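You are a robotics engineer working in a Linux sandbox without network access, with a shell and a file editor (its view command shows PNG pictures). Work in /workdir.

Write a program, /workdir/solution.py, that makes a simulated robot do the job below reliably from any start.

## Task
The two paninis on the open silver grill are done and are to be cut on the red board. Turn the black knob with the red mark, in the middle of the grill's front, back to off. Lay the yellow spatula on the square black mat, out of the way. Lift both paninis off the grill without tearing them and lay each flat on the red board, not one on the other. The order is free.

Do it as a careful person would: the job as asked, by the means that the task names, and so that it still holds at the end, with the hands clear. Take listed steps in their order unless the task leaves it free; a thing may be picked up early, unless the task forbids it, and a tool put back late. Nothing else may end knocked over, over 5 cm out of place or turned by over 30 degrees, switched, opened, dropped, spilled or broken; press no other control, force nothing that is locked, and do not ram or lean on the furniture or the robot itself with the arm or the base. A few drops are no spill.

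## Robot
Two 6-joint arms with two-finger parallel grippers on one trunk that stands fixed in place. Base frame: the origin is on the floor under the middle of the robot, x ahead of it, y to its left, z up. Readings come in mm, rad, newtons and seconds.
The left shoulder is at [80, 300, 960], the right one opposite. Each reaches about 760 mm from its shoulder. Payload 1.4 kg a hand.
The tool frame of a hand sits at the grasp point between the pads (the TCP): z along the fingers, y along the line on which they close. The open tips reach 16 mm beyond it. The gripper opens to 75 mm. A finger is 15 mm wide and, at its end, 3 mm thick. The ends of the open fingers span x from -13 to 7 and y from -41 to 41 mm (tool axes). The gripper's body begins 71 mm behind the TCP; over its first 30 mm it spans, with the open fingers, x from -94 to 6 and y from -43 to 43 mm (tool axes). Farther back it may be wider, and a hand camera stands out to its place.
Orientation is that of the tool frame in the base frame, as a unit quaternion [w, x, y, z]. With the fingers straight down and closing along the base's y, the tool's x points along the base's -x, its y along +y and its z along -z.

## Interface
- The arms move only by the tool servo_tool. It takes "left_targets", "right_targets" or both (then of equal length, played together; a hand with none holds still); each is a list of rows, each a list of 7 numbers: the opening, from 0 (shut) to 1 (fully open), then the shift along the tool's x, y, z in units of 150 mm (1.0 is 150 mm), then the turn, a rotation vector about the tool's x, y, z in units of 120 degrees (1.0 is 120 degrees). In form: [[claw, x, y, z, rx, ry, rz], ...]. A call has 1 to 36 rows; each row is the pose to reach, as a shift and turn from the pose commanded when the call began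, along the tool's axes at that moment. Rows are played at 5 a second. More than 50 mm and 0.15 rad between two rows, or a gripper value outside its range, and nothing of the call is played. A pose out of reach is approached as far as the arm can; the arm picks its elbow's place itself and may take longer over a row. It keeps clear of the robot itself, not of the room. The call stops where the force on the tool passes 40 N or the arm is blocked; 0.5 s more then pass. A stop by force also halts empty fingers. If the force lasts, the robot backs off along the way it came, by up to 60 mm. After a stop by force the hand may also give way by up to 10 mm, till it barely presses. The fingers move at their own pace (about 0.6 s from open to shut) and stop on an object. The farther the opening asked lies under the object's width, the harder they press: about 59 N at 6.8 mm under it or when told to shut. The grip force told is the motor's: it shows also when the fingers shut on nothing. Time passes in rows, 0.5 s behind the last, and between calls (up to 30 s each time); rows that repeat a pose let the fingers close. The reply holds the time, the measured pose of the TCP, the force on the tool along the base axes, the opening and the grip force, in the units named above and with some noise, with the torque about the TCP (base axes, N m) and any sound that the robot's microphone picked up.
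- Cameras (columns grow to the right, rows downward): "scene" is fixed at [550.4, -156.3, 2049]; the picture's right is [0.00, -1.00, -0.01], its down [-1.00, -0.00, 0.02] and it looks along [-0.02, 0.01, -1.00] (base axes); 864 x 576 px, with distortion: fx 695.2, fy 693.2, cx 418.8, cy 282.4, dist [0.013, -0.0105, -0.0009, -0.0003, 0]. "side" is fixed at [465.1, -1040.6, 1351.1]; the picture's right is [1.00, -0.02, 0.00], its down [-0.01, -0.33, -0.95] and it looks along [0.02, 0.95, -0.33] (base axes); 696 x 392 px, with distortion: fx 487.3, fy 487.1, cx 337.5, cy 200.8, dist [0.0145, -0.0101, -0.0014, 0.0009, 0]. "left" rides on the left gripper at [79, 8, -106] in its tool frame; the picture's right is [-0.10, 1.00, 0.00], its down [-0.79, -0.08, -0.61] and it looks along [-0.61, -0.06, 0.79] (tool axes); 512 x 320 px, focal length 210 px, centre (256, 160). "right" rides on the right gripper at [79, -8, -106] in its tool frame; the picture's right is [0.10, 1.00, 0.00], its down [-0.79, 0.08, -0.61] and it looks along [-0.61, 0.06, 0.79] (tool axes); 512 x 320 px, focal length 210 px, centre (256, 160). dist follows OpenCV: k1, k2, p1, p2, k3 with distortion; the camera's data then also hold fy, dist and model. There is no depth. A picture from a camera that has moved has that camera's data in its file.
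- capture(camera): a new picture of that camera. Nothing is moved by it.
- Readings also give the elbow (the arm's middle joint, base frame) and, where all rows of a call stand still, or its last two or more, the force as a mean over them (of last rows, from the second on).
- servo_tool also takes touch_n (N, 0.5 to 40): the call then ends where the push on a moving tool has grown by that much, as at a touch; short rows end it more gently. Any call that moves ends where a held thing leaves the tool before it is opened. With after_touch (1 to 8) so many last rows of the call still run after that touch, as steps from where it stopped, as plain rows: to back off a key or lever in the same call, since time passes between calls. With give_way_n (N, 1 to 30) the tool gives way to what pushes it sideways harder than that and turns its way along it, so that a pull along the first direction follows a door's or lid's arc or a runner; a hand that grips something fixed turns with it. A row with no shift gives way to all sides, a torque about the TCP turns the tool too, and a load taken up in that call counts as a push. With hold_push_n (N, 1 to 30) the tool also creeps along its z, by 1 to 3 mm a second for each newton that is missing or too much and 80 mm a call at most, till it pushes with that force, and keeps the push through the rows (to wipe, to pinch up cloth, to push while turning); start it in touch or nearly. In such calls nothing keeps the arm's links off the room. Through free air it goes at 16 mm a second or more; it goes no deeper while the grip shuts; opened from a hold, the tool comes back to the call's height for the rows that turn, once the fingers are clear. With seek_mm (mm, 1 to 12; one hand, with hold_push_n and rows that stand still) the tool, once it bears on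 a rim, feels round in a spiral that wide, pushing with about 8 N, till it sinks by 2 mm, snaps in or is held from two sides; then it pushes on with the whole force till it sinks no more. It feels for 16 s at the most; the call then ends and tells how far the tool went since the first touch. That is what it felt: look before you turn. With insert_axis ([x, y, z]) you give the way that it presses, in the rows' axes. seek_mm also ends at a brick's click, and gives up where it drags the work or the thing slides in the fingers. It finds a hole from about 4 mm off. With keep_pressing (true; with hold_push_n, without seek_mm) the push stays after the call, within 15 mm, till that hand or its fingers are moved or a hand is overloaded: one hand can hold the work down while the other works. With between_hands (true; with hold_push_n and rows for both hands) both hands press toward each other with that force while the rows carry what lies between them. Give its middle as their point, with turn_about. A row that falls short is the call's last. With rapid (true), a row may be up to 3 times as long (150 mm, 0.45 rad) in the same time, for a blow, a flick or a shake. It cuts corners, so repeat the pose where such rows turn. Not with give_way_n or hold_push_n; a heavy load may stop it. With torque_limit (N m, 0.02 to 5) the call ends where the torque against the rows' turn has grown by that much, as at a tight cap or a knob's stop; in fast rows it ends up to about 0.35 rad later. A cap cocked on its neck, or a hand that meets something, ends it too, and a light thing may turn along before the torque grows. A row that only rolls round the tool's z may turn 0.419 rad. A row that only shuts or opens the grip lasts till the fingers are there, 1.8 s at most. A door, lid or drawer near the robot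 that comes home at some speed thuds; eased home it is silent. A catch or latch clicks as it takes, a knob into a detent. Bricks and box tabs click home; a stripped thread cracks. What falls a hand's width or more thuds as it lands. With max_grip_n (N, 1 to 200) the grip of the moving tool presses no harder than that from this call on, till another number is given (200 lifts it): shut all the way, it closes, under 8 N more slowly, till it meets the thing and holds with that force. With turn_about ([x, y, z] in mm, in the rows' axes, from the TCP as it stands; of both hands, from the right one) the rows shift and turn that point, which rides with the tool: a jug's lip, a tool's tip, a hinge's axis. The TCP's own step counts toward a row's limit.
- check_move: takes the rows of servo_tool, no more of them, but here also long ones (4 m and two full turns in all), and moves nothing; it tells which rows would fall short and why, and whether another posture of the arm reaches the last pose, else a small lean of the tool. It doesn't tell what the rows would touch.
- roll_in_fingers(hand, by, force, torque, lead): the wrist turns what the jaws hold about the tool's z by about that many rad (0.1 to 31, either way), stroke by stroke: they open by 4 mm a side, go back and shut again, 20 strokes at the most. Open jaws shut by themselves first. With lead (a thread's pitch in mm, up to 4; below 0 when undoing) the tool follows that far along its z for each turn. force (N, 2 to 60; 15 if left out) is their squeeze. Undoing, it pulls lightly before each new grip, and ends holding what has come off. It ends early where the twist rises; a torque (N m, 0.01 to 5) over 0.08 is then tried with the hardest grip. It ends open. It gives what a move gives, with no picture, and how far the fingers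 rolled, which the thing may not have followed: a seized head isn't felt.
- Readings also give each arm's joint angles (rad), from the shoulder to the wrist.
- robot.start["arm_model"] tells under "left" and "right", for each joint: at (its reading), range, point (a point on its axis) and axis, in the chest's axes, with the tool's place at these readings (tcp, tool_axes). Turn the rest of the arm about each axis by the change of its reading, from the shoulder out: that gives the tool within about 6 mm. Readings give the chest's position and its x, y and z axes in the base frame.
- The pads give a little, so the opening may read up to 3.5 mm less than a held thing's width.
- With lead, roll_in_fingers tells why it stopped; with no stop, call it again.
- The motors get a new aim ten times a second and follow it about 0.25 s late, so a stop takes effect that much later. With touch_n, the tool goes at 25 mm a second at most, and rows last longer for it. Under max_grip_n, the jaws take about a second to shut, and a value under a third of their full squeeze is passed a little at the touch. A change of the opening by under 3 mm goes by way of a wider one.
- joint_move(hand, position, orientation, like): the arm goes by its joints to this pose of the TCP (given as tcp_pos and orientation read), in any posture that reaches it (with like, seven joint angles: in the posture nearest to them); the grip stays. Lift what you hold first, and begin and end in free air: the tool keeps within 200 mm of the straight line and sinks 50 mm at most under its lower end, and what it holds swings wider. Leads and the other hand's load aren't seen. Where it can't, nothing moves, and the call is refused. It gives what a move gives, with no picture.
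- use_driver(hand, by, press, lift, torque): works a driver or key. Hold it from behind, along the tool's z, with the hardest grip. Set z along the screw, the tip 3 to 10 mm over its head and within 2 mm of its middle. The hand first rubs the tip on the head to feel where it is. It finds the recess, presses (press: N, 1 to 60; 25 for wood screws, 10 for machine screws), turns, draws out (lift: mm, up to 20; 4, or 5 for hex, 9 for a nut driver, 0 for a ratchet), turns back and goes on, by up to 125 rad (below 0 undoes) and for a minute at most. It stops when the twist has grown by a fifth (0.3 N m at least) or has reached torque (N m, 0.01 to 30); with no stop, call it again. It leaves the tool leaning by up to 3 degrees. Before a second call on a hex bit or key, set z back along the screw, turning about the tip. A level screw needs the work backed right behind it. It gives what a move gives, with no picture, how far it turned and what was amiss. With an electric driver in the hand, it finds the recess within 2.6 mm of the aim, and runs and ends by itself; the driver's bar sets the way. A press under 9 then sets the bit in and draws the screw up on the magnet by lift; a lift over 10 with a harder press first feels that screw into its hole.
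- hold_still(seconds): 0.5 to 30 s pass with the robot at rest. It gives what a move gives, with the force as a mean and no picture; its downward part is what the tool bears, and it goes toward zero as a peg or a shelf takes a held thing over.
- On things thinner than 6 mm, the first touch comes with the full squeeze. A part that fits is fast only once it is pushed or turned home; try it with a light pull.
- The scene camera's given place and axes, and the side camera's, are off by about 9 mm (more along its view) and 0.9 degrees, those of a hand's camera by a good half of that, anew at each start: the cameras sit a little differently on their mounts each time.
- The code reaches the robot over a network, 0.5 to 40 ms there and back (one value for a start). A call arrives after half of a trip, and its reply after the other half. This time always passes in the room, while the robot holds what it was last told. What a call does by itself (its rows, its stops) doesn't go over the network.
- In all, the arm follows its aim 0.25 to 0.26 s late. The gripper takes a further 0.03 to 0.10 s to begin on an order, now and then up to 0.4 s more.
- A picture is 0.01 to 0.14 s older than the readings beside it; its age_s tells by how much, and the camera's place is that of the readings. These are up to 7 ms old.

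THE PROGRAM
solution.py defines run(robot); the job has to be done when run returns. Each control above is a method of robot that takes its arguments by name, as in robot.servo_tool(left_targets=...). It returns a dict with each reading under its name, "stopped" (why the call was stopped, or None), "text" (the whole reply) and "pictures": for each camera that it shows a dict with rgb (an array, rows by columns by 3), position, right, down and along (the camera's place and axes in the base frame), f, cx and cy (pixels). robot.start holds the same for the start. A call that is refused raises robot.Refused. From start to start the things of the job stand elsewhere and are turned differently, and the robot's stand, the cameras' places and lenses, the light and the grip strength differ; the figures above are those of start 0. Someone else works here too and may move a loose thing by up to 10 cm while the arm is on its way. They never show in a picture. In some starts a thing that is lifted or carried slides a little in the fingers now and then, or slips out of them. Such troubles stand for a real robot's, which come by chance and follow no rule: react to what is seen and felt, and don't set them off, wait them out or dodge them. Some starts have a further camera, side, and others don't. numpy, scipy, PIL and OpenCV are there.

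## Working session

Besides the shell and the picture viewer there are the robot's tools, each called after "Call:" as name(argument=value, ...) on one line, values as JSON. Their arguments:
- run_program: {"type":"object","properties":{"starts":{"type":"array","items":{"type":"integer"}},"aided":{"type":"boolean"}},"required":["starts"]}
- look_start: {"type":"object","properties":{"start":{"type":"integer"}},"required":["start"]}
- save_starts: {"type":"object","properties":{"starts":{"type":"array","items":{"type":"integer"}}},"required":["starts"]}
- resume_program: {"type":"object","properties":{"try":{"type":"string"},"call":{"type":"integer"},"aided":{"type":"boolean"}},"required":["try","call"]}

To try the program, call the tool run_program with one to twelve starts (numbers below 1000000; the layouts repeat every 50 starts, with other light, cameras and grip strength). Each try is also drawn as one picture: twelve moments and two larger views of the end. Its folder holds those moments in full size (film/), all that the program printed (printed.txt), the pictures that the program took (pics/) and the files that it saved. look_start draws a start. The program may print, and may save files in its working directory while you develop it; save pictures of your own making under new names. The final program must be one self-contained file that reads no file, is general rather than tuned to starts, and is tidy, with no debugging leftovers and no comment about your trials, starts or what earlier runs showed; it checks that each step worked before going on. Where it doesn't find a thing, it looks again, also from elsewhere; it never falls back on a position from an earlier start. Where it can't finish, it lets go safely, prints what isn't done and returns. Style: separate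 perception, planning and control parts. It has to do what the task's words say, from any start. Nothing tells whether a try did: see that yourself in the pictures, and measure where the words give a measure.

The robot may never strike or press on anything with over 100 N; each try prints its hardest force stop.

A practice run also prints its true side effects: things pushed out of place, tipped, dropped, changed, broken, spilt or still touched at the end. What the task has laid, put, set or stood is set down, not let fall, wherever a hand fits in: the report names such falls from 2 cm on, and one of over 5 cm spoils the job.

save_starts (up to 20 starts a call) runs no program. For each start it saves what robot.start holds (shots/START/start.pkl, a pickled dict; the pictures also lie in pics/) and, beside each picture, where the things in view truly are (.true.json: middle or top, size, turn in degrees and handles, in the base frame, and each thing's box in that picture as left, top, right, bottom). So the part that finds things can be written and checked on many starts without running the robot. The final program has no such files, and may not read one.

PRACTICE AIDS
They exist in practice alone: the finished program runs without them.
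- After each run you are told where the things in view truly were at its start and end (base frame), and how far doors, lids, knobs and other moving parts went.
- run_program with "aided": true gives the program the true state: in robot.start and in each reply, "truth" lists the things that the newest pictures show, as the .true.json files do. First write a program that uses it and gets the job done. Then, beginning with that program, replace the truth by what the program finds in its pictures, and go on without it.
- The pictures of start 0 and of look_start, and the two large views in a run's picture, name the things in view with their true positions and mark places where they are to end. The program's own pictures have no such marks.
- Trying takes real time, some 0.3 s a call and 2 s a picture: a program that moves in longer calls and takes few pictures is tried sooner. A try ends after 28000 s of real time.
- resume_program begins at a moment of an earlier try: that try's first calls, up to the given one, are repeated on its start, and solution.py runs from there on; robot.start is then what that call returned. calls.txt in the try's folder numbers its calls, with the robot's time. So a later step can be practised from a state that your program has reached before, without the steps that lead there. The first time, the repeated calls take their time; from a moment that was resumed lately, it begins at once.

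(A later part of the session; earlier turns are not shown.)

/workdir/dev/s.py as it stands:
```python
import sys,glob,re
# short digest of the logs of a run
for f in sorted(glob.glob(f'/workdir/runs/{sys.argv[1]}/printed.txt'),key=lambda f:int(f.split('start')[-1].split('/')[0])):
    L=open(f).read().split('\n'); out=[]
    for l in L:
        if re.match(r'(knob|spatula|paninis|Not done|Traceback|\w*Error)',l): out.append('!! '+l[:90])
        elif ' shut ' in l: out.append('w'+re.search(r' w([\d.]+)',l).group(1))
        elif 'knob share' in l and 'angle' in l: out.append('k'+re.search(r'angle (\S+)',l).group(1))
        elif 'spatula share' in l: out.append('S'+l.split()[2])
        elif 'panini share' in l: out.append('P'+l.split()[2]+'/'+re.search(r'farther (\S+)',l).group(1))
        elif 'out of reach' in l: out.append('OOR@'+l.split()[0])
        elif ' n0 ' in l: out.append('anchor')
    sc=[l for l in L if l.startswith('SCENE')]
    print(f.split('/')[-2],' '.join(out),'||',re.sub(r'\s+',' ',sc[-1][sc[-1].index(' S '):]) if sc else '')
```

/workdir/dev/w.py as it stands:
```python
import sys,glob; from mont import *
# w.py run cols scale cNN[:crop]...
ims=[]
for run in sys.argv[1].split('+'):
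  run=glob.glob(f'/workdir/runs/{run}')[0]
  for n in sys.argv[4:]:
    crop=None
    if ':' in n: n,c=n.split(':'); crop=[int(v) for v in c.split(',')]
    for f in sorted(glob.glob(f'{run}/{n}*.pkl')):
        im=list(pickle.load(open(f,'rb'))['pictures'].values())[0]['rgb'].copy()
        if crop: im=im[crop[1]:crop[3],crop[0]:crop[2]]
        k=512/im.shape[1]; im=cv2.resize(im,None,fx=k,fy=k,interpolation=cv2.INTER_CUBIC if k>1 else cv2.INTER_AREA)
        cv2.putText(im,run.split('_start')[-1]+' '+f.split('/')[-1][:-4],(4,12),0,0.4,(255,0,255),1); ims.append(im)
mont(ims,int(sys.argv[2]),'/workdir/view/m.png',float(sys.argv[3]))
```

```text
truly, at the end (base frame, mm): function dial middle [512.0, -518.0, 957.0], turned to -0.2 degrees (shut 0.0, open 80.0); high heat spatula middle [581.0, 243.0, 932.0], turned -30.0 degrees; table mat top [572.0, 245.0, 916.0], turned -75.0 degrees; panini middle [619.0, -163.0, 941.0]; board top [550.0, -180.0, 921.0], turned 0.0 degrees; panini middle [491.0, -225.0, 941.0]; heat dial middle [512.0, -590.0, 956.0], turned to 216.0 degrees (shut 0.0, open 216.0); dinner plate middle [550.0, 600.0, 922.0], turned -90.0 degrees; panini grill middle [650.0, -520.0, 974.0], turned -90.0 degrees; top right drawer unit drawer middle [542.0, -590.0, 778.0], slid to 0.0 (shut 0.0, open 475.0); table mat middle [572.0, 245.0, 913.0], turned -75.0 degrees
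truly, parts that move: function dial turns from 0 (shut) to 80 (open) degrees: 80.5 at the start, -0.4 to 80.5 on the way, -0.2 at the end; heat dial turns from 0 (shut) to 216 (open) degrees: 216 at the start, 216 to 216 on the way, 216 at the end; top right drawer unit drawer slides from 0 (shut) to 475 (open) mm: 0 at the start, 0 to 0 on the way, 0 at the end; left cabinet drawer slides from 0 (shut) to 475 (open) mm: 0 at the start, 0 to 0 on the way, 0 at the end; second right drawer unit drawer slides from 0 (shut) to 475 (open) mm: 0 at the start, 0 to 0 on the way, 0 at the end; upper grill plate turns from 0 (shut) to 21 (open) degrees: 2.6 at the start, 1.7 to 2.6 on the way, 1.7 at the end; grill lid turns from 0 (shut) to 90 (open) degrees: 90 at the start, 90 to 90 on the way, 90 at the end; middle cabinet drawer slides from 0 (shut) to 475 (open) mm: 0 at the start, 0 to 0 on the way, 0 at the end
                                                                                                                                                                                                                                                                                                                                                                                                                                                                                                                                                                                                                                                                                                                                                                                                                                                                                                                                                                                                                                                                                                                                                                                                                                                                                                                                                                                                                                                                                                                                 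                                                                                                                                                                                                                                                                                                                                                                                                                                                                                                                                                                                                                                                                                                                                                                                                                                                                                                                                                                                                                                                                END

start 9: the program ran to its end; ended at 137 s after 97 calls; force stops 0; side effects: none; picture: runs/010_start9/film.png
truly, at the start (base frame, mm): function dial middle [512.0, -518.0, 957.0], turned to 80.5 degrees (shut 0.0, open 80.0); high heat spatula middle [550.0, -181.0, 936.0], turned -90.0 degrees; table mat top [483.0, 174.0, 916.0], turned 91.0 degrees; panini middle [620.0, -457.0, 1024.0]; board top [550.0, -180.0, 921.0], turned 0.0 degrees; panini middle [616.0, -590.0, 1024.0]; table mat middle [483.0, 174.0, 913.0], turned 91.0 degrees; heat dial middle [512.0, -590.0, 956.0], turned to 216.0 degrees (shut 0.0, open 216.0); dinner plate middle [550.0, 600.0, 922.0], turned -90.0 degrees; top right drawer unit drawer middle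 [542.0, -590.0, 778.0], slid to 0.0 (shut 0.0, open 475.0); panini grill middle [650.0, -520.0, 974.0], turned -90.0 degrees; left cabinet drawer middle [542.0, 555.0, 778.0], slid to 0.0 (shut 0.0, open 475.0); plastic board middle [550.0, -180.0, 915.0], turned 0.0 degrees
truly, at the end (base frame, mm): function dial middle [512.0, -518.0, 957.0], turned to -0.8 degrees (shut 0.0, open 80.0); high heat spatula middle [473.0, 185.0, 932.0], turned -43.0 degrees; table mat top [483.0, 172.0, 916.0], turned 91.0 degrees; panini middle [621.0, -175.0, 941.0]; board top [550.0, -180.0, 921.0], turned 0.0 degrees; panini middle [484.0, -225.0, 941.0]; heat dial middle [512.0, -590.0, 956.0], turned to 216.0 degrees (shut 0.0, open 216.0); dinner plate middle [550.0, 600.0, 922.0], turned -90.0 degrees; panini grill middle [650.0, -520.0, 974.0], turned -90.0 degrees; top right drawer unit drawer middle [542.0, -590.0, 778.0], slid to 0.0 (shut 0.0, open 475.0); table mat middle [483.0, 172.0, 913.0], turned 91.0 degrees; drip drawer middle [660.0, -632.0, 929.0], slid to 0.0 (shut 0.0, open 95.0); plastic board middle [550.0, -180.0, 915.0], turned 0.0 degrees
truly, parts that move: function dial turns from 0 (shut) to 80 (open) degrees: 80.5 at the start, -0.9 to 80.5 on the way, -0.8 at the end; heat dial turns from 0 (shut) to 216 (open) degrees: 216 at the start, 216 to 216 on the way, 216 at the end; top right drawer unit drawer slides from 0 (shut) to 475 (open) mm: 0 at the start, 0 to 0 on the way, 0 at the end; left cabinet drawer slides from 0 (shut) to 475 (open) mm: 0 at the start, 0 to 0 on the way, 0 at the end; drip drawer slides from 0 (shut) to 95 (open) mm: 0 at the start, 0 to 0 on the way, 0 at the end; second right drawer unit drawer slides from 0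 (shut) to 475 (open) mm: 0 at the start, 0 to 0 on the way, 0 at the end; upper grill plate turns from 0 (shut) to 21 (open) degrees: 2.6 at the start, 2.1 to 2.6 on the way, 2.1 at the end; grill lid turns from 0 (shut) to 90 (open) degrees: 90 at the start, 90 to 90 on the way, 90 at the end
                                                                                                                                                                                                                                                                                                                                                                                                                                                                                                                                                                                                                                                                                                                                                                                                                                                                                                                                                                                                                                                                                                                                                                                                                                                                                                                                                                                                                                                                                                                                                                                                                                                                                                                                                                                                                                                                                                                                                                                                                                                                                                                                                                                        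                                                                                                                                                                                                                                                                                                                                                                                                         END

start 10: the program ran to its end; ended at 139 s after 93 calls; force stops 0; side effects: none; picture: runs/010_start10/film.png
truly, at the start (base frame, mm): function dial middle [512.0, -518.0, 957.0], turned to 80.5 degrees (shut 0.0, open 80.0); high heat spatula middle [550.0, -181.0, 936.0], turned -90.0 degrees; table mat top [490.0, 209.0, 916.0], turned 18.0 degrees; panini middle [620.0, -457.0, 1024.0]; board top [550.0, -180.0, 921.0], turned 0.0 degrees; panini middle [616.0, -590.0, 1024.0]; table mat middle [490.0, 209.0, 913.0], turned 18.0 degrees; heat dial middle [512.0, -590.0, 956.0], turned to 216.0 degrees (shut 0.0, open 216.0); dinner plate middle [550.0, 600.0, 922.0], turned -90.0 degrees; top right drawer unit drawer middle [542.0, -590.0, 778.0], slid to 0.0 (shut 0.0, open 475.0); panini grill middle [650.0, -520.0, 974.0], turned -90.0 degrees; left cabinet drawer middle [542.0, 555.0, 778.0], slid to 0.0 (shut 0.0, open 475.0); plastic board middle [550.0, -180.0, 915.0], turned 0.0 degrees
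truly, at the end (base frame, mm): function dial middle [512.0, -519.0, 957.0], turned to 0.4 degrees (shut 0.0, open 80.0); high heat spatula middle [506.0, 210.0, 932.0], turned -27.0 degrees; table mat top [490.0, 209.0, 916.0], turned 18.0 degrees; panini middle [619.0, -149.0, 941.0]; board top [550.0, -180.0, 921.0], turned 0.0 degrees; panini middle [513.0, -234.0, 941.0]; heat dial middle [512.0, -590.0, 956.0], turned to 216.0 degrees (shut 0.0, open 216.0); dinner plate middle [550.0, 600.0, 922.0], turned -90.0 degrees; panini grill middle [650.0, -520.0, 974.0], turned -90.0 degrees; table mat middle [490.0, 209.0, 913.0], turned 18.0 degrees; top right drawer unit drawer middle [542.0, -590.0, 778.0], slid to 0.0 (shut 0.0, open 475.0)
truly, parts that move: function dial turns from 0 (shut) to 80 (open) degrees: 80.5 at the start, 0.4 to 80.5 on the way, 0.4 at the end; heat dial turns from 0 (shut) to 216 (open) degrees: 216 at the start, 216 to 216 on the way, 216 at the end; top right drawer unit drawer slides from 0 (shut) to 475 (open) mm: 0 at the start, 0 to 0 on the way, 0 at the end; left cabinet drawer slides from 0 (shut) to 475 (open) mm: 0 at the start, 0 to 0 on the way, 0 at the end; second right drawer unit drawer slides from 0 (shut) to 475 (open) mm: 0 at the start, 0 to 0 on the way, 0 at the end; upper grill plate turns from 0 (shut) to 21 (open) degrees: 2.6 at the start, 0.8 to 2.6 on the way, 0.8 at the end; grill lid turns from 0 (shut) to 90 (open) degrees: 90 at the start, 90 to 90 on the way, 90 at the end; middle cabinet drawer slides from 0 (shut) to 475 (open) mm: 0 at the start, 0 to 0 on the way, 0 at the end
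                                                                                                                                                                                                                                                                                                                                                                                                                                                                                                                                                                                                                                                                                                                                                                                                                                                                                                                                                                                                                                                                                                                                                                                                                                                                                                                                                                                                                                                                                                                                                                                                                                                                                                                                                                                                                                                                                                                                                                                                                                                                                                                                                                                                                                                                                                                                                                                                                                                                                                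                                                                                                 END

start 11: the program ran to its end; ended at 139 s after 94 calls; force stops 0; side effects: none; picture: runs/010_start11/film.png
truly, at the start (base frame, mm): function dial middle [512.0, -468.0, 957.0], turned to 80.5 degrees (shut 0.0, open 80.0); high heat spatula middle [550.0, -131.0, 936.0], turned -90.0 degrees; table mat top [528.0, 238.0, 916.0], turned -122.0 degrees; panini middle [620.0, -407.0, 1024.0]; board top [550.0, -130.0, 921.0], turned 0.0 degrees; panini middle [616.0, -540.0, 1024.0]; table mat middle [528.0, 238.0, 913.0], turned -122.0 degrees; heat dial middle [512.0, -540.0, 956.0], turned to 216.0 degrees (shut 0.0, open 216.0); top right drawer unit drawer middle [542.0, -540.0, 778.0], slid to 0.0 (shut 0.0, open 475.0); panini grill middle [650.0, -470.0, 974.0], turned -90.0 degrees; middle cabinet drawer middle [542.0, 35.0, 778.0], slid to 0.0 (shut 0.0, open 475.0); dinner plate middle [550.0, 650.0, 922.0], turned -90.0 degrees
truly, at the end (base frame, mm): function dial middle [512.0, -468.0, 957.0], turned to -0.1 degrees (shut 0.0, open 80.0); high heat spatula middle [538.0, 232.0, 932.0], turned 15.0 degrees; table mat top [528.0, 238.0, 916.0], turned -123.0 degrees; panini middle [621.0, -116.0, 941.0]; board top [550.0, -130.0, 921.0], turned 0.0 degrees; panini middle [493.0, -172.0, 941.0]; heat dial middle [512.0, -540.0, 956.0], turned to 216.0 degrees (shut 0.0, open 216.0); dinner plate middle [550.0, 650.0, 922.0], turned -90.0 degrees; table mat middle [528.0, 238.0, 913.0], turned -123.0 degrees; top right drawer unit drawer middle [542.0, -540.0, 778.0], slid to 0.0 (shut 0.0, open 475.0); panini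 grill middle [650.0, -470.0, 974.0], turned -90.0 degrees; left cabinet drawer middle [542.0, 605.0, 778.0], slid to 0.0 (shut 0.0, open 475.0)
truly, parts that move: function dial turns from 0 (shut) to 80 (open) degrees: 80.5 at the start, -0.3 to 80.5 on the way, -0.1 at the end; heat dial turns from 0 (shut) to 216 (open) degrees: 216 at the start, 216 to 216 on the way, 216 at the end; top right drawer unit drawer slides from 0 (shut) to 475 (open) mm: 0 at the start, 0 to 0 on the way, 0 at the end; middle cabinet drawer slides from 0 (shut) to 475 (open) mm: 0 at the start, 0 to 0 on the way, 0 at the end; second right drawer unit drawer slides from 0 (shut) to 475 (open) mm: 0 at the start, 0 to 0 on the way, 0 at the end; upper grill plate turns from 0 (shut) to 21 (open) degrees: 2.6 at the start, 1.7 to 2.6 on the way, 1.7 at the end; grill lid turns from 0 (shut) to 90 (open) degrees: 90 at the start, 90 to 90 on the way, 90 at the end; left cabinet drawer slides from 0 (shut) to 475 (open) mm: 0 at the start, 0 to 0 on the way, 0 at the end
                                                                                                                                                                                                                                                                                                                                                                                                                                                                                                                                                                                                                                                                                                                                                                                                                                                                                                                                                                                                                                                                                                                                                                                                                                                                                                                                                                                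                                                                                                                                                                                                                                                                                                                                                                                                                                                                                                                                                                                                                                                                                                                                                                                                                                                                                                                                                                                                                                                                                                                                                                                                                 END

start 12: the program ran to its end; ended at 137 s after 96 calls; force stops 0; side effects: none; picture: runs/010_start12/film.png
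truly, at the start (base frame, mm): function dial middle [512.0, -518.0, 957.0], turned to 80.5 degrees (shut 0.0, open 80.0); high heat spatula middle [550.0, -181.0, 936.0], turned -90.0 degrees; table mat top [528.0, 195.0, 916.0], turned -107.0 degrees; panini middle [620.0, -457.0, 1024.0]; board top [550.0, -180.0, 921.0], turned 0.0 degrees; panini middle [616.0, -590.0, 1024.0]; table mat middle [528.0, 195.0, 913.0], turned -107.0 degrees; heat dial middle [512.0, -590.0, 956.0], turned to 216.0 degrees (shut 0.0, open 216.0); dinner plate middle [550.0, 600.0, 922.0], turned -90.0 degrees; top right drawer unit drawer middle [542.0, -590.0, 778.0], slid to 0.0 (shut 0.0, open 475.0); panini grill middle [650.0, -520.0, 974.0], turned -90.0 degrees; left cabinet drawer middle [542.0, 555.0, 778.0], slid to 0.0 (shut 0.0, open 475.0); plastic board middle [550.0, -180.0, 915.0], turned 0.0 degrees
truly, at the end (base frame, mm): function dial middle [512.0, -518.0, 957.0], turned to -0.2 degrees (shut 0.0, open 80.0); high heat spatula middle [506.0, 192.0, 932.0], turned -58.0 degrees; table mat top [524.0, 191.0, 916.0], turned -107.0 degrees; panini middle [612.0, -163.0, 941.0]; board top [550.0, -180.0, 921.0], turned 0.0 degrees; panini middle [478.0, -228.0, 941.0]; heat dial middle [512.0, -590.0, 956.0], turned to 216.0 degrees (shut 0.0, open 216.0); dinner plate middle [550.0, 600.0, 922.0], turned -90.0 degrees; panini grill middle [650.0, -520.0, 974.0], turned -90.0 degrees; top right drawer unit drawer middle [542.0, -590.0, 778.0], slid to 0.0 (shut 0.0, open 475.0); table mat middle [524.0, 191.0, 913.0], turned -107.0 degrees; plastic board middle [550.0, -180.0, 915.0], turned 0.0 degrees
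truly, parts that move: function dial turns from 0 (shut) to 80 (open) degrees: 80.5 at the start, -0.4 to 80.5 on the way, -0.2 at the end; heat dial turns from 0 (shut) to 216 (open) degrees: 216 at the start, 216 to 216 on the way, 216 at the end; top right drawer unit drawer slides from 0 (shut) to 475 (open) mm: 0 at the start, 0 to 0 on the way, 0 at the end; left cabinet drawer slides from 0 (shut) to 475 (open) mm: 0 at the start, 0 to 0 on the way, 0 at the end; second right drawer unit drawer slides from 0 (shut) to 475 (open) mm: 0 at the start, 0 to 0 on the way, 0 at the end; upper grill plate turns from 0 (shut) to 21 (open) degrees: 2.6 at the start, 1.6 to 2.6 on the way, 1.6 at the end; grill lid turns from 0 (shut) to 90 (open) degrees: 90 at the start, 90 to 90 on the way, 90 at the end; middle cabinet drawer slides from 0 (shut) to 475 (open) mm: 0 at the start, 0 to 0 on the way, 0 at the end
                                                                                                                                                                                                                                                                                                                                                                                                                                                                                                                                                                                                                                                                                                                                                                                                                                                                                                                                                                                                                                                                                                                                                                                                                                                                                                                                                                                                                                                                                                                                 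                                                                                                                                                                                                                                                                                                                                                                                                                                                                                                                                                                                                                                                                                                                                                                                                                                                                                                                                                                                                                                                                END

start 13: the program ran to its end; ended at 134 s after 95 calls; force stops 0; side effects: none; picture: runs/010_start13/film.png
truly, at the start (base frame, mm): function dial middle [512.0, -518.0, 957.0], turned to 80.5 degrees (shut 0.0, open 80.0); high heat spatula middle [550.0, -181.0, 936.0], turned -90.0 degrees; table mat top [474.0, 192.0, 916.0], turned -166.0 degrees; panini middle [620.0, -457.0, 1024.0]; board top [550.0, -180.0, 921.0], turned 0.0 degrees; panini middle [616.0, -590.0, 1024.0]; table mat middle [474.0, 192.0, 913.0], turned -166.0 degrees; heat dial middle [512.0, -590.0, 956.0], turned to 216.0 degrees (shut 0.0, open 216.0); dinner plate middle [550.0, 600.0, 922.0], turned -90.0 degrees; top right drawer unit drawer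 middle [542.0, -590.0, 778.0], slid to 0.0 (shut 0.0, open 475.0); panini grill middle [650.0, -520.0, 974.0], turned -90.0 degrees; left cabinet drawer middle [542.0, 555.0, 778.0], slid to 0.0 (shut 0.0, open 475.0); plastic board middle [550.0, -180.0, 915.0], turned 0.0 degrees
truly, at the end (base frame, mm): function dial middle [512.0, -518.0, 957.0], turned to -1.0 degrees (shut 0.0, open 80.0); high heat spatula middle [478.0, 173.0, 932.0], turned -28.0 degrees; table mat top [475.0, 187.0, 916.0], turned -166.0 degrees; panini middle [615.0, -171.0, 941.0]; board top [550.0, -180.0, 921.0], turned 0.0 degrees; panini middle [486.0, -226.0, 941.0]; heat dial middle [512.0, -590.0, 956.0], turned to 216.0 degrees (shut 0.0, open 216.0); dinner plate middle [550.0, 600.0, 922.0], turned -90.0 degrees; panini grill middle [650.0, -520.0, 974.0], turned -90.0 degrees; top right drawer unit drawer middle [542.0, -590.0, 778.0], slid to 0.0 (shut 0.0, open 475.0); table mat middle [475.0, 187.0, 913.0], turned -166.0 degrees; drip drawer middle [660.0, -632.0, 929.0], slid to 0.0 (shut 0.0, open 95.0); plastic board middle [550.0, -180.0, 915.0], turned 0.0 degrees
truly, parts that move: function dial turns from 0 (shut) to 80 (open) degrees: 80.5 at the start, -1 to 80.5 on the way, -1 at the end; heat dial turns from 0 (shut) to 216 (open) degrees: 216 at the start, 216 to 216 on the way, 216 at the end; top right drawer unit drawer slides from 0 (shut) to 475 (open) mm: 0 at the start, 0 to 0 on the way, 0 at the end; left cabinet drawer slides from 0 (shut) to 475 (open) mm: 0 at the start, 0 to 0 on the way, 0 at the end; drip drawer slides from 0 (shut) to 95 (open) mm: 0 at the start, 0 to 0 on the way, 0 at the end; second right drawer unit drawer slides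 from 0 (shut) to 475 (open) mm: 0 at the start, 0 to 0 on the way, 0 at the end; upper grill plate turns from 0 (shut) to 21 (open) degrees: 2.6 at the start, 2.2 to 2.6 on the way, 2.2 at the end; grill lid turns from 0 (shut) to 90 (open) degrees: 90 at the start, 90 to 90 on the way, 90 at the end
                                                                                                                                                                                                                                                                                                                                                                                                                                                                                                                                                                                                                                                                                                                                                                                                                                                                                                                                                                                                                                                                                                                                                                                                                                                                                                                                                                                                                                                                                                                                                                                                                                                                                                                                                                                                                                                                                                                                                                                                                                                                                                                                                                                 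                                                                                                                                                                                                                                                                                                                                                                                                                END
```

```bash
cd /workdir; python3 dev/s.py '010_*'
```

```text
010_start4 k79.0 k81.0 w9.1 k-2.0 S0.99 w17.8 S0.99 w19.2 P0.84/-9.4 w57.1 P0.86/-13.1 w60.7 ||  S [469 139 916]127 22 [('[ 609 -164 921]-33', 46), ('[ 480 -217 921]-42', 35)]
010_start7 k83.0 k82.0 w8.2 k-3.0 S0.96 w17.2 S0.95 w19.8 P0.85/-14.1 w56.4 P0.96/-11.7 w60.1 ||  S [482 150 916]135 14 [('[ 620 -176 921]-30', 42), ('[ 489 -228 921]-34', 31)]
010_start8 k82.0 k81.0 w8.3 k-3.0 S0.97 w17.5 S0.98 w19.1 P0.89/-6.4 w58.1 P0.78/-11.6 w61.9 ||  S [583 241 916]151 22 [('[ 621 -165 921]-30', 49), ('[ 491 -225 921]-42', 28)]
010_start9 k82.0 k81.0 w7.4 k-3.0 S0.97 w18.1 S0.93 w22.9 P0.86/-11.0 w57.7 P0.90/-10.7 w58.8 ||  S [485 176 916]135 9 [('[ 625 -183 921]-31', 49), ('[ 489 -233 921]-42', 27)]
010_start10 k85.0 k82.0 w8.3 k-1.0 S1.00 w18.0 S0.97 w17.6 P0.79/1.4 w54.0 P0.79/3.0 w58.0 !! paninis: stopped in row 19 (right hand): the held thing left the tool; the commanded pose  anchor ||  S [504 218 916]153 19 [('[ 617 -138 921]-31', 31), ('[ 510 -222 921]13', 30)]
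010_start11 k81.0 k81.0 w8.5 k-3.0 S0.93 w17.5 S1.00 w19.0 P0.84/-11.2 w57.0 P0.89/-14.2 w58.2 ||  S [544 224 916]-165 17 [('[ 626 -121 921]-13', 36), ('[ 495 -175 921]-36', 35)]
010_start12 k84.0 k81.0 w8.4 k-3.0 S0.94 w18.8 S0.97 w20.3 P0.86/-4.6 w56.8 P0.79/-11.0 w58.9 ||  S [494 190 916]123 -5 [('[ 605 -161 921]-34', 61), ('[ 472 -228 921]-57', 18)]
010_start13 k83.0 k82.0 w8.1 k-3.0 S0.93 w17.4 S0.93 w18.1 P0.91/-0.7 w54.8 P0.90/-5.1 w60.3 ||  S [485 164 916]151 13 [('[ 613 -174 921]-29', 44), ('[ 483 -228 921]-40', 27)]
```

```bash
cd /workdir/runs; tac 010_start10/printed.txt | sed '/^PINCH/q' | tac | sed 's/stops so far.*//; s/M\[[^]]*\]//' | cut -c1-170 | head -28; for s in 4 7 8 9 10 11 12 13; do grep -E "spatula share|^SCENE" 010_start$s/printed.txt | sed -n '3,5p' | sed 's/.*M \[/M [/; s/\[(.*//' | tr '\n' ' '; echo; done; cd ../dev; n=$(grep -B1 hover ../runs/010_start12/printed.txt | grep -o "c[0-9]*_scene" | tr '\n' ' '); echo $n; python3 w.py 010_start12 2 1.3 $(for a in $n; do echo $a:120,140,780,440; done)
```

```text
PINCH Pinch(hand='right', heading=10, tilt=55) [ 615.2 -576.6 1004. ] -53.91501350801334
111.4 r travel n11 p[ 550 -514 1046] e[-0.5  0.6 -1.6] 0.8d F[ 2 -1  1]  w74.9 g0.0 A550,-180,915  
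   pic c22_right
   panini share 0.79 [ -1.1  -1.2 -13.9] farther 3.0 [-2.2  4.2 -1.1]
112.5 r move n3 p[ 557 -520 1018] e[0.5 2.7 9.6] 0.7d F[-4  1  1]  w74.9 g0.0   
113.5 r settle n1 p[ 557 -523 1010] e[ 0.8 -0.5  1.4] 0.6d F[-9  3 -2]  w74.9 g0.1   
   pic c23_right
114.6 r move n3 p[ 566 -531 1006] e[-2.4  2.7 -2.7] 0.4d F[-10   5  -1]  w74.9 g0.0 K0.8  
115.4 r settle n1 p[ 566 -531 1007] e[-2.7  2.4 -2.1] 0.8d F[0 3 2]  w74.9 g0.2   
117.0 r move n5 p[ 583 -535 1011] e[-8.3 21.   2.3] 3.7d F[-12  10   4]  w74.9 g0.2 K0.7 P623,-591,1024  
117.7 r settle n1 p[ 604 -561 1011] e[12.4 -5.3  2.1] 3.2d F[4 1 5]  w74.9 g0.1 P638,-609,1024  
   pic c24_right
119.8 r shut n2 p[ 605 -563 1010] e[14.1 -7.   1.3] 3.8d F[0 2 2]  w58.0 g4.8 K0.6 P640,-611,1024  
122.5 r move n8 p[ 592 -559 1029] e[ 11.4 -13.2 -30. ] 0.8d F[ 4 -1 -1]  w52.2 g5.9 K0.5 P627,-610,1032  
   pic c25_right
127.3 r travel n27 p[ 518 -246 1049] e[ 78.5 -85.8  58.8] 5.0d F[-8 -3 -5]  w37.8 g0.1 K0.4 P513,-234,941 stopped in row 19 (right hand): the held thing left the tool; th
paninis: stopped in row 19 (right hand): the held thing left the tool; the commanded pose is now the measured one
131.6 r move n19 p[ 604 -562 1062] e[-1.2  1.2  1.7] 0.5d F[-8  4 -3]  w0.0 g12.5   
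133.7 r move n8 p[ 606 -563 1007] e[ 1.1 -0.1 -3.5] 0.6d F[ 7 -2  1]  w0.0 g11.8   
134.6 r open n1 p[ 607 -562 1007] e[ 2.1  0.8 -3.1] 0.3d F[ 4 -1  1]  w25.9 g0.0   
136.0 r move n3 p[ 586 -546 1043] e[ 2.3 -3.2 -5.7] 0.6d F[-3  0 -2]  w25.9 g0.0   
138.7 r travel n11 p[ 273 -501 1061] e[ 3.4 -1.1  1.2] 0.5d F[ 5 -2  4]  w74.9 g0.1   
139.4 r park n0 p[ 272 -501 1060] e[ 1.7 -1.1 -0.3] 0.6d F[ 3 -1  3]  w74.9 g0.1   
   pic c26_scene
                                                                                                                                                                          
M [464 155 916]-8 S [476   5 918]124 -120     spatula share 0.99 [  4.7  -0.6 -13.8] 0.9 M [465 151 916]-8 S [469 139 916]127 22  
M [481 161 916]-91 S [490 -13 918]123 -155     spatula share 0.95 [  2.7 -13.4  -3.8] -1.9 M [481 156 916]-91 S [482 150 916]135 14  
M [571 246 916]-75 S [487  -4 916]121 -217     spatula share 0.98 [ 5.7 -5.9 13.3] 1.9 M [571 245 916]-75 S [583 242 916]150 22  
M [489 168 916]-90 S [494 -15 918]124 -163     spatula share 0.93 [ 12.3 -18.2   0. ] 1.5 M [488 165 916]-90 S [485 175 916]135 9  
M [482 221 916]19 S [446  41 918]113 -168     spatula share 0.97 [-1.9  8.2  0. ] 0.7 M [483 220 916]19 S [504 218 916]153 18  
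M [532 229 916]57 S [490  17 916]140 -114     spatula share 1.00 [ -2.3 -10.3  13.1] -3.2 M [532 229 916]57 S [544 224 916]-165 17  
M [513 195 916]74 S [439   3 918]79 -209     spatula share 0.97 [  8.8 -18.9 -11.5] -2.6 M [509 191 916]75 S [494 190 916]123 -5  
M [470 190 916]14 S [446 -17 918]78 -190     spatula share 0.93 [  0.   11.4 -17.1] -0.6 M [471 185 916]14 S [487 164 916]151 11  
c08_scene c12_scene c18_scene c26_scene
```

View /workdir/view/m.png

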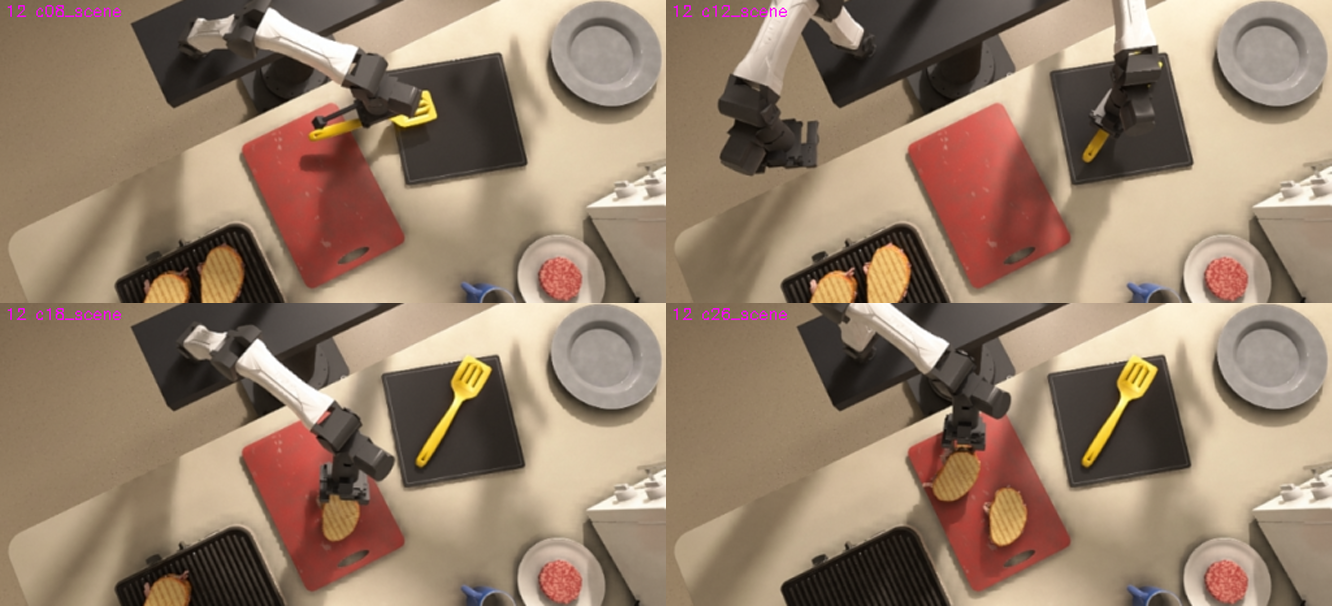

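```bash
cd /workdir; wc -l src/*.py; cat src/a_head.py src/b_see.py
```

```text
  161 src/a_head.py
  250 src/b_see.py
  131 src/c_hand.py
  366 src/d_plan.py
  143 src/e_arm.py
  244 src/f_job.py
 1295 total
"""Turn the grill off, lay the spatula on the mat and both paninis on the board.

The overhead camera gives a rough map of the counter.  Before each grasp the hand's
own camera measures the thing against the fingers, and after each step a new picture
tells whether it worked.  Lengths are in mm, in the robot's base frame.
"""
import itertools
from collections import Counter
from contextlib import suppress
from dataclasses import dataclass, replace

import cv2
import numpy as np
from scipy.ndimage import gaussian_filter1d, minimum_filter1d
from scipy.spatial.transform import Rotation

# ======================================================================================
# Sizes of the room, the things and the hand
# ======================================================================================

COUNTER_FRONT, COUNTER_Z = 315.0, 910.0
BOARD_SIZE, BOARD_Z = (379.0, 259.0), COUNTER_Z + 11
MAT_SIZE, MAT_Z = (301.0, 291.0), COUNTER_Z + 6
PLATE_SIZE, PLATE_Z = (240.0, 314.0), COUNTER_Z + 94       # the grill's black cooking plate
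PANINI_THICKNESS = 40.0

# The grill's casing with its knobs, and its open lid: middle of the top and size, from the plate.
GRILL_PARTS = (((0, 0, -20), (286, 334)), ((210, 0, 330), (170, 390)))

# The middle knob in the frame of the plate: its disc's centre and its axis (inward).
KNOB_OFFSET = np.array([-123.0, 2.0, -48.0])
KNOB_AXIS = np.array([0.985, 0.0, -0.174])
KNOB_RADIUS, KNOB_BAR_HEIGHT = 18.5, 18.0
PANEL_HEIGHT = 69.3         # of the grill's front, which bears the knobs

# The spatula as it lies: place along it (blade positive), half width, height.
SPATULA_PROFILE = np.array([
    [-155, 3, 4], [-150, 9, 5], [-140, 12, 7], [-110, 13, 13], [-70, 13, 21],
    [-30, 10.5, 28], [0, 9, 31], [20, 9, 29], [36, 10.5, 22], [50, 17, 15],
    [62, 28, 9], [72, 35, 5], [110, 37, 4], [150, 35, 6], [155, 31, 6]], float)

SPATULA_PARTS = (((-45, 0, 35), (220, 28)), ((105, 0, 12), (100, 74)))
SPATULA_FEET = np.array([[85.0, 0, 0], [-135.0, 0, 0]])
SPATULA_NECK = np.array([-10.0, 0, 27.0])

# A finger's rim in tool axes, with y counted outward from its pad.
FINGER = np.array([[-58, 0, -62], [-9.5, 0, 12], [5.5, 0, 15.6], [5.5, 2.5, 15.6],
                   [6, 7, -12], [6, 23, -49], [6, 24, -62]])
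CAMERA = np.array([79.0, 0.0, -106.0])
MAX_OPENING = 75.0

# How the things are held.
KNOB_SLANT = 20.0           # degrees between the fingers and the knob's axis
KNOB_TIP_GAP = 7.0          # from the fingertips to the knob's disc
PINCH_TIP_GAP = 5.0         # from the fingertips to what a panini lies on
PINCH_SEAT = 42.0           # from the TCP to a panini's middle once it fills the open jaws
PINCH_PUSH = 30.0           # the hand goes on to here, so that it surely does
SPATULA_LIFT, PANINI_LIFT = 45.0, 50.0
KNOB_OPENING, SPATULA_OPENING = 26.0, 48.0
KNOB_GRIP, SPATULA_GRIP, PANINI_GRIP = 20.0, 30.0, 8.0      # N


# ======================================================================================
# Geometry
# ======================================================================================

UP = np.array([0.0, 0.0, 1.0])


def rot(vector):
    return Rotation.from_rotvec(vector).as_matrix()


def rotvec(matrix):
    return Rotation.from_matrix(matrix).as_rotvec()


def turn(axis, degrees):
    return rot(np.asarray(axis, float) * np.radians(degrees))


def unit(vector):
    return vector / np.linalg.norm(vector, axis=-1, keepdims=True)


def wrap(degrees, period=360.0):
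    return (degrees + period / 2) % period - period / 2


@dataclass(frozen=True)
class Pose:
    p: np.ndarray
    R: np.ndarray

    @staticmethod
    def flat(x, y, z, yaw):
        return Pose(np.array([x, y, z], float), turn(UP, yaw))

    @property
    def yaw(self):
        return float(np.degrees(np.arctan2(self.R[1, 0], self.R[0, 0])))

    def apply(self, points):
        return np.asarray(points, float) @ self.R.T + self.p

    def local(self, points):
        return (np.asarray(points, float) - self.p) @ self.R

    def __matmul__(self, other):
        return Pose(self.apply(other.p), self.R @ other.R)

    def inverse(self):
        return Pose(-self.R.T @ self.p, self.R.T)

    def shifted(self, shift):
        return Pose(self.p + shift, self.R)

    def advanced(self, distance):
        """Shifted along its own z, which for a hand is along the fingers."""
        return self.shifted(distance * self.R[:, 2])

    def at_height(self, z):
        return self.shifted(UP * (z - self.p[2]))

    def toward(self, other, share):
        return Pose(self.p + share * (other.p - self.p),
                    rot(share * rotvec(other.R @ self.R.T)) @ self.R)

    def gap(self, other):
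        """Distance in mm and angle in degrees to another pose."""
        return (float(np.linalg.norm(other.p - self.p)),
                float(np.degrees(np.linalg.norm(rotvec(other.R @ self.R.T)))))


def hand_axes(heading, tilt, lean=0.0):
    """Fingers down, tilted toward a heading and leant to its left; they close across it."""
    return (turn(UP, heading) @ turn([1, 0, 0], lean) @ turn([0, -1, 0], tilt)
            @ np.diag([-1.0, 1.0, -1.0]))


def resample(polygon, count):
    """Evenly spaced points on a closed polygon."""
    closed = np.vstack([polygon, polygon[:1]])
    arc = np.r_[0, np.cumsum(np.linalg.norm(np.diff(closed, axis=0), axis=1))]
    at = (np.arange(count) + 0.5) * arc[-1] / count
    return np.column_stack([np.interp(at, arc, column) for column in closed.T])


def rectangle(size):
    return np.array([[1, 1, 0], [-1, 1, 0], [-1, -1, 0], [1, -1, 0]]) * [size[0] / 2, size[1] / 2, 0]


def depth_inside(polygon, points):
    """How far each point lies inside a polygon, seen from above; negative outside."""
    contour = np.ascontiguousarray(polygon[:, :2], np.float32)
    return np.array([cv2.pointPolygonTest(contour, (float(x), float(y)), True)
                     for x, y in np.atleast_2d(points)[:, :2]])


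SPATULA_OUTLINE = resample(np.vstack([SPATULA_PROFILE, SPATULA_PROFILE[::-1] * [1, -1, 1]]), 140)


# ======================================================================================
# Perception: pictures, colours and contours
# ======================================================================================

def ramp(values, low, high):
    return np.clip((values - low) / (high - low), 0, 1).astype(np.float32)


def counter_colour(pixels):
    """The colour of the pale counter among these pixels, which serves as white."""
    pixels = pixels.reshape(-1, 3).astype(float)
    top = pixels.max(axis=1)
    pale = (pixels.min(axis=1) > 0.55 * top) & (top > np.median(top))
    unclipped = pale & (top < 250)
    chosen = unclipped if unclipped.sum() > 200 else pale
    return np.median(pixels[chosen], axis=0) if chosen.any() else np.full(3, 200.0)


class View:
    """One picture with its camera, and maps from 0 to 1 of the colours that matter."""

    def __init__(self, picture, mount_shift=(0.0, 0.0, 0.0)):
        self.rgb = np.asarray(picture["rgb"])
        axes = np.array([picture["right"], picture["down"], picture["along"]], float).T
        self.pose = Pose(np.asarray(picture["position"], float) + axes @ mount_shift, axes)
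        self.focal = np.array([picture["f"], picture.get("fy", picture["f"])], float)
        self.centre = np.array([picture["cx"], picture["cy"]], float)
        self.dist = np.asarray(picture.get("dist", np.zeros(5)), float)
        self.visible = np.ones(self.rgb.shape[:2], np.float32)

    def balance(self, white):
        r, g, b = np.moveaxis(self.rgb / white, 2, 0)
        total = r + g + b + 0.15
        self.light = (total / 3 - 0.05).astype(np.float32)
        self.yellowness = cv2.GaussianBlur((g - b) / total, (0, 0), 0.6)
        self.redness = cv2.GaussianBlur((r - g) / total, (0, 0), 0.6)
        return self

    @property
    def dark(self):
        """On a log scale, so that an edge is as strong in shadow as in full light."""
        return ramp(np.log(self.light + 0.02), np.log(1.1), np.log(0.25)) * ramp(self.redness, 0.16, 0.1)

    @property
    def red(self):
        return ramp(self.redness, 0.08, 0.16) * ramp(self.yellowness, 0.06, 0.03)

    @property
    def yellow(self):
        return ramp(self.yellowness - 0.5 * self.redness, 0.1, 0.17)

    @property
    def crumb(self):
        """The toasted face of a panini, without its browner crust."""
        return (ramp(self.yellowness, 0.04, 0.07) * ramp(self.yellowness, 0.2, 0.15)
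                * ramp(self.redness, 0.12, 0.08) * ramp(self.light, 0.25, 0.4))

    @property
    def bread(self):
        """All of a panini: face, crust and filling."""
        return (ramp(self.yellowness + self.redness, 0.05, 0.12) * ramp(self.light, 0.08, 0.2)
                * (1 - self.red * ramp(self.redness, 0.15, 0.2)))

    def project(self, points):
        local = self.pose.local(points)
        x, y = np.moveaxis(local[..., :2] / np.maximum(local[..., 2:], 1.0), -1, 0)
        k1, k2, p1, p2, k3 = self.dist
        r2 = np.minimum(x * x + y * y, 4.0)
        gain = 1 + r2 * (k1 + r2 * (k2 + r2 * k3))
        bent = np.stack([x * gain + 2 * p1 * x * y + p2 * (r2 + 2 * x * x),
                         y * gain + 2 * p2 * x * y + p1 * (r2 + 2 * y * y)], axis=-1)
        return bent * self.focal + self.centre


def sample(image, pixels):
    pixels = pixels.astype(np.float32)
    return cv2.remap(image, pixels[..., 0], pixels[..., 1], cv2.INTER_LINEAR)


class Grid:
    """The working part of the counter as seen from straight above: rows are x, columns y."""

    LOW, HIGH = np.array([200.0, -900.0]), np.array([900.0, 600.0])

    def __init__(self, view, z, step):
        self.step = step
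        x, y = np.meshgrid(*map(np.arange, self.LOW, self.HIGH, (step, step)), indexing="ij")
        self.points = np.stack([x, y, np.full_like(x, z)], axis=-1)
        self.pixels = view.project(self.points)

    def warp(self, image):
        return sample(image, self.pixels)

    def place(self, cells):
        """Base x and y of (column, row) cells."""
        return self.LOW + self.step * np.asarray(cells, float)[..., ::-1]


def traced(*outlines):
    """Contour of a thin thing: its outlines themselves, with outward normals in the picture."""
    def normals(pixels):
        along = unit(np.roll(pixels, -1, axis=0) - np.roll(pixels, 1, axis=0))
        return np.sign(cv2.contourArea(pixels.astype(np.float32), oriented=True)) * along[:, ::-1] * [1, -1]

    def contour(view, pose):
        return np.vstack(outlines), np.vstack([normals(view.project(pose.apply(o))) for o in outlines])
    return contour


def silhouette(solid):
    """Contour of a convex thing, given by points on its surface."""
    def contour(view, pose):
        pixels = view.project(pose.apply(solid))
        hull = cv2.convexHull(pixels.astype(np.float32), returnPoints=False)[:, 0]
        rim = resample(np.column_stack([10 * pixels, solid])[hull], 80)
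        return traced(rim[:, 2:])(view, pose)
    return contour


def find_edges(view, image, pixels, normals, reach):
    """Along each normal, the offset and strength of the best step down from inside to out."""
    offsets = np.arange(-reach - 1.5, reach + 1.6, 0.5)
    line = pixels[:, None] + offsets[:, None] * normals[:, None]
    values, clear = sample(image, line), sample(view.visible, line) > 0.9
    steps = (values[:, :-6] - values[:, 6:]) * clear[:, :-6] * clear[:, 6:]
    offsets = offsets[3:-3]
    best = offsets[np.argmax(steps * np.exp(-0.5 * (offsets / reach) ** 2), axis=1)]
    near = np.maximum(steps, 0) ** 2 * (np.abs(offsets - best[:, None]) <= 2) + 1e-9
    strength = np.sqrt(near.max(axis=1))
    return (near * offsets).sum(axis=1) / near.sum(axis=1), strength, clear[:, len(clear[0]) // 2]


def fit_contour(view, image, contour, pose, spread, reaches, noise=0.7):
    """Move a pose until the thing's contour lies on the edges of a colour map.

    spread holds the expected errors of the pose: shifts in mm, then turns in degrees,
    along the base axes.  Returns the pose and the share of the visible contour that fits.
    """
    spread = np.array(spread, float) * np.r_[1, 1, 1, np.radians([1, 1, 1])]

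    def moved(x):
        return Pose(pose.p + (x * spread)[:3], rot((x * spread)[3:]) @ pose.R)

    x = np.zeros(6)
    for reach in reaches:
        points, normals = contour(view, moved(x))
        pixels = view.project(moved(x).apply(points))
        offsets, strength, seen = find_edges(view, image, pixels, normals, reach)
        slopes = np.column_stack([
            ((view.project(moved(x + 0.01 * e).apply(points)) - pixels) * normals).sum(axis=1) / 0.01
            for e in np.eye(6)])
        step = np.zeros(6)
        for width in (reach, reach / 2, max(reach / 4, 1.0)):
            misses = offsets - slopes @ step
            weights = ramp(strength, 0.1, 0.5) / (1 + (misses / width) ** 2) ** 2
            weights = weights * 20 / (len(points) * noise ** 2)
            step = np.linalg.solve(slopes.T @ (weights[:, None] * slopes) + np.eye(6),
                                   slopes.T @ (weights * offsets) - x)
        x = x + step
    fits = (strength > 0.2) & (np.abs(misses) < 2.0)
    return moved(x), fits.sum() / max(seen.sum(), 0.4 * len(seen))


def find_flat(view, image, outline, z, period, band, height_spread=0.0):
    """Search the counter for a shape lying at height z; its pose, or None."""
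    grid = Grid(view, z + outline[:, 2].mean(), 4.0)
    half = int((np.linalg.norm(outline[:, :2], axis=1).max() + band) / grid.step) + 2
    plan = cv2.copyMakeBorder(grid.warp(image), half, half, half, half, cv2.BORDER_REPLICATE)
    brush = cv2.getStructuringElement(cv2.MORPH_ELLIPSE, (2 * int(band / grid.step) + 1,) * 2)
    peaks = []
    for yaw in np.arange(-period / 2, period / 2, 3.0):
        shape = np.zeros((2 * half + 1,) * 2, np.uint8)
        corners = (outline @ turn(UP, yaw).T)[:, 1::-1] / grid.step + half
        cv2.fillPoly(shape, [np.round(corners * 16).astype(np.int32)], 1, shift=4)
        inner, outer = shape - cv2.erode(shape, brush), cv2.dilate(shape, brush) - shape
        template = (inner / inner.sum() - outer / outer.sum()).astype(np.float32)
        _, score, _, cell = cv2.minMaxLoc(cv2.matchTemplate(plan, template, cv2.TM_CCORR))
        peaks.append((score, Pose.flat(*grid.place(cell), z, yaw)))
    fits = [(*fit_contour(view, image, traced(outline), pose, (10, 10, height_spread, 0, 0, 4), (8, 5, 3)), score)
            for score, pose in sorted(peaks, key=lambda peak: -peak[0])[:12]]
    pose, share, score = max(fits, key=lambda fit: fit[1] + fit[2])
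    return pose if share > 0.5 and score > 0.2 else None


# ======================================================================================
# Perception: the overhead camera
# ======================================================================================

@dataclass(frozen=True)
class Panini:
    pose: Pose              # at the middle of its underside, x along its length
    outline: np.ndarray     # in that frame

    @property
    def footprint(self):
        return self.pose.apply(self.outline)


def overhead_view(picture, advance=0.0):
    """advance: how much farther along its view the camera truly sits."""
    view = View(picture, (0.0, 0.0, advance))
    return view.balance(counter_colour(Grid(view, COUNTER_Z, 8.0).warp(view.rgb)[15:-12]))


def overhead_advance(view):
    """The camera's error along its view, from the size at which it shows the board."""
    board = find_board(view, height_spread=25.0)
    return 0.0 if board is None else float((board.p[2] - BOARD_Z) / -view.pose.R[2, 2])


def find_board(view, height_spread=0.0):
    return find_flat(view, view.red, resample(rectangle(BOARD_SIZE), 120), BOARD_Z, 180, 28, height_spread)


def find_mat(view):
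    return find_flat(view, view.dark, resample(rectangle(MAT_SIZE), 120), MAT_Z, 180, 28)


def find_plate(view):
    return find_flat(view, view.dark, resample(rectangle(PLATE_SIZE), 120), PLATE_Z, 180, 24)


def find_spatula(view, support):
    """support(points) gives the height of what lies under those points."""
    pose = find_flat(view, view.yellow, SPATULA_OUTLINE, MAT_Z, 360, 12)
    return pose and pose.at_height(support(pose.apply(SPATULA_FEET)).mean())


def find_paninis(view, support):
    grid = Grid(view, PLATE_Z, 1.5)
    faces = (cv2.GaussianBlur(grid.warp(view.crumb), (0, 0), 1.0) > 0.5).astype(np.uint8)
    faces = cv2.morphologyEx(faces, cv2.MORPH_CLOSE, np.ones((2, 2), np.uint8))
    faces = cv2.morphologyEx(faces, cv2.MORPH_OPEN, cv2.getStructuringElement(cv2.MORPH_ELLIPSE, (21, 21)))
    eye, paninis = view.pose.p, []
    for contour in cv2.findContours(faces, cv2.RETR_EXTERNAL, cv2.CHAIN_APPROX_NONE)[0]:
        rays = np.insert(grid.place(contour[:, 0]), 2, PLATE_Z, axis=1) - eye
        floor = PLATE_Z
        for _ in range(3):
            top = eye + rays * (floor + PANINI_THICKNESS - eye[2]) / rays[:, 2:]
            floor = support(top.mean(axis=0, keepdims=True))[0]
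        m = cv2.moments(top[:, :2].astype(np.float32))
        if not 4500 < m["m00"] < 13000:
            continue
        yaw = np.degrees(np.arctan2(2 * m["mu11"], m["mu20"] - m["mu02"])) / 2
        pose = Pose.flat(m["m10"] / m["m00"], m["m01"] / m["m00"], floor, yaw)
        outline = resample(pose.local(top) * [1, 1, 0], 192).reshape(48, 4, 3).mean(axis=1)
        paninis.append(Panini(pose, outline))
    return paninis
```

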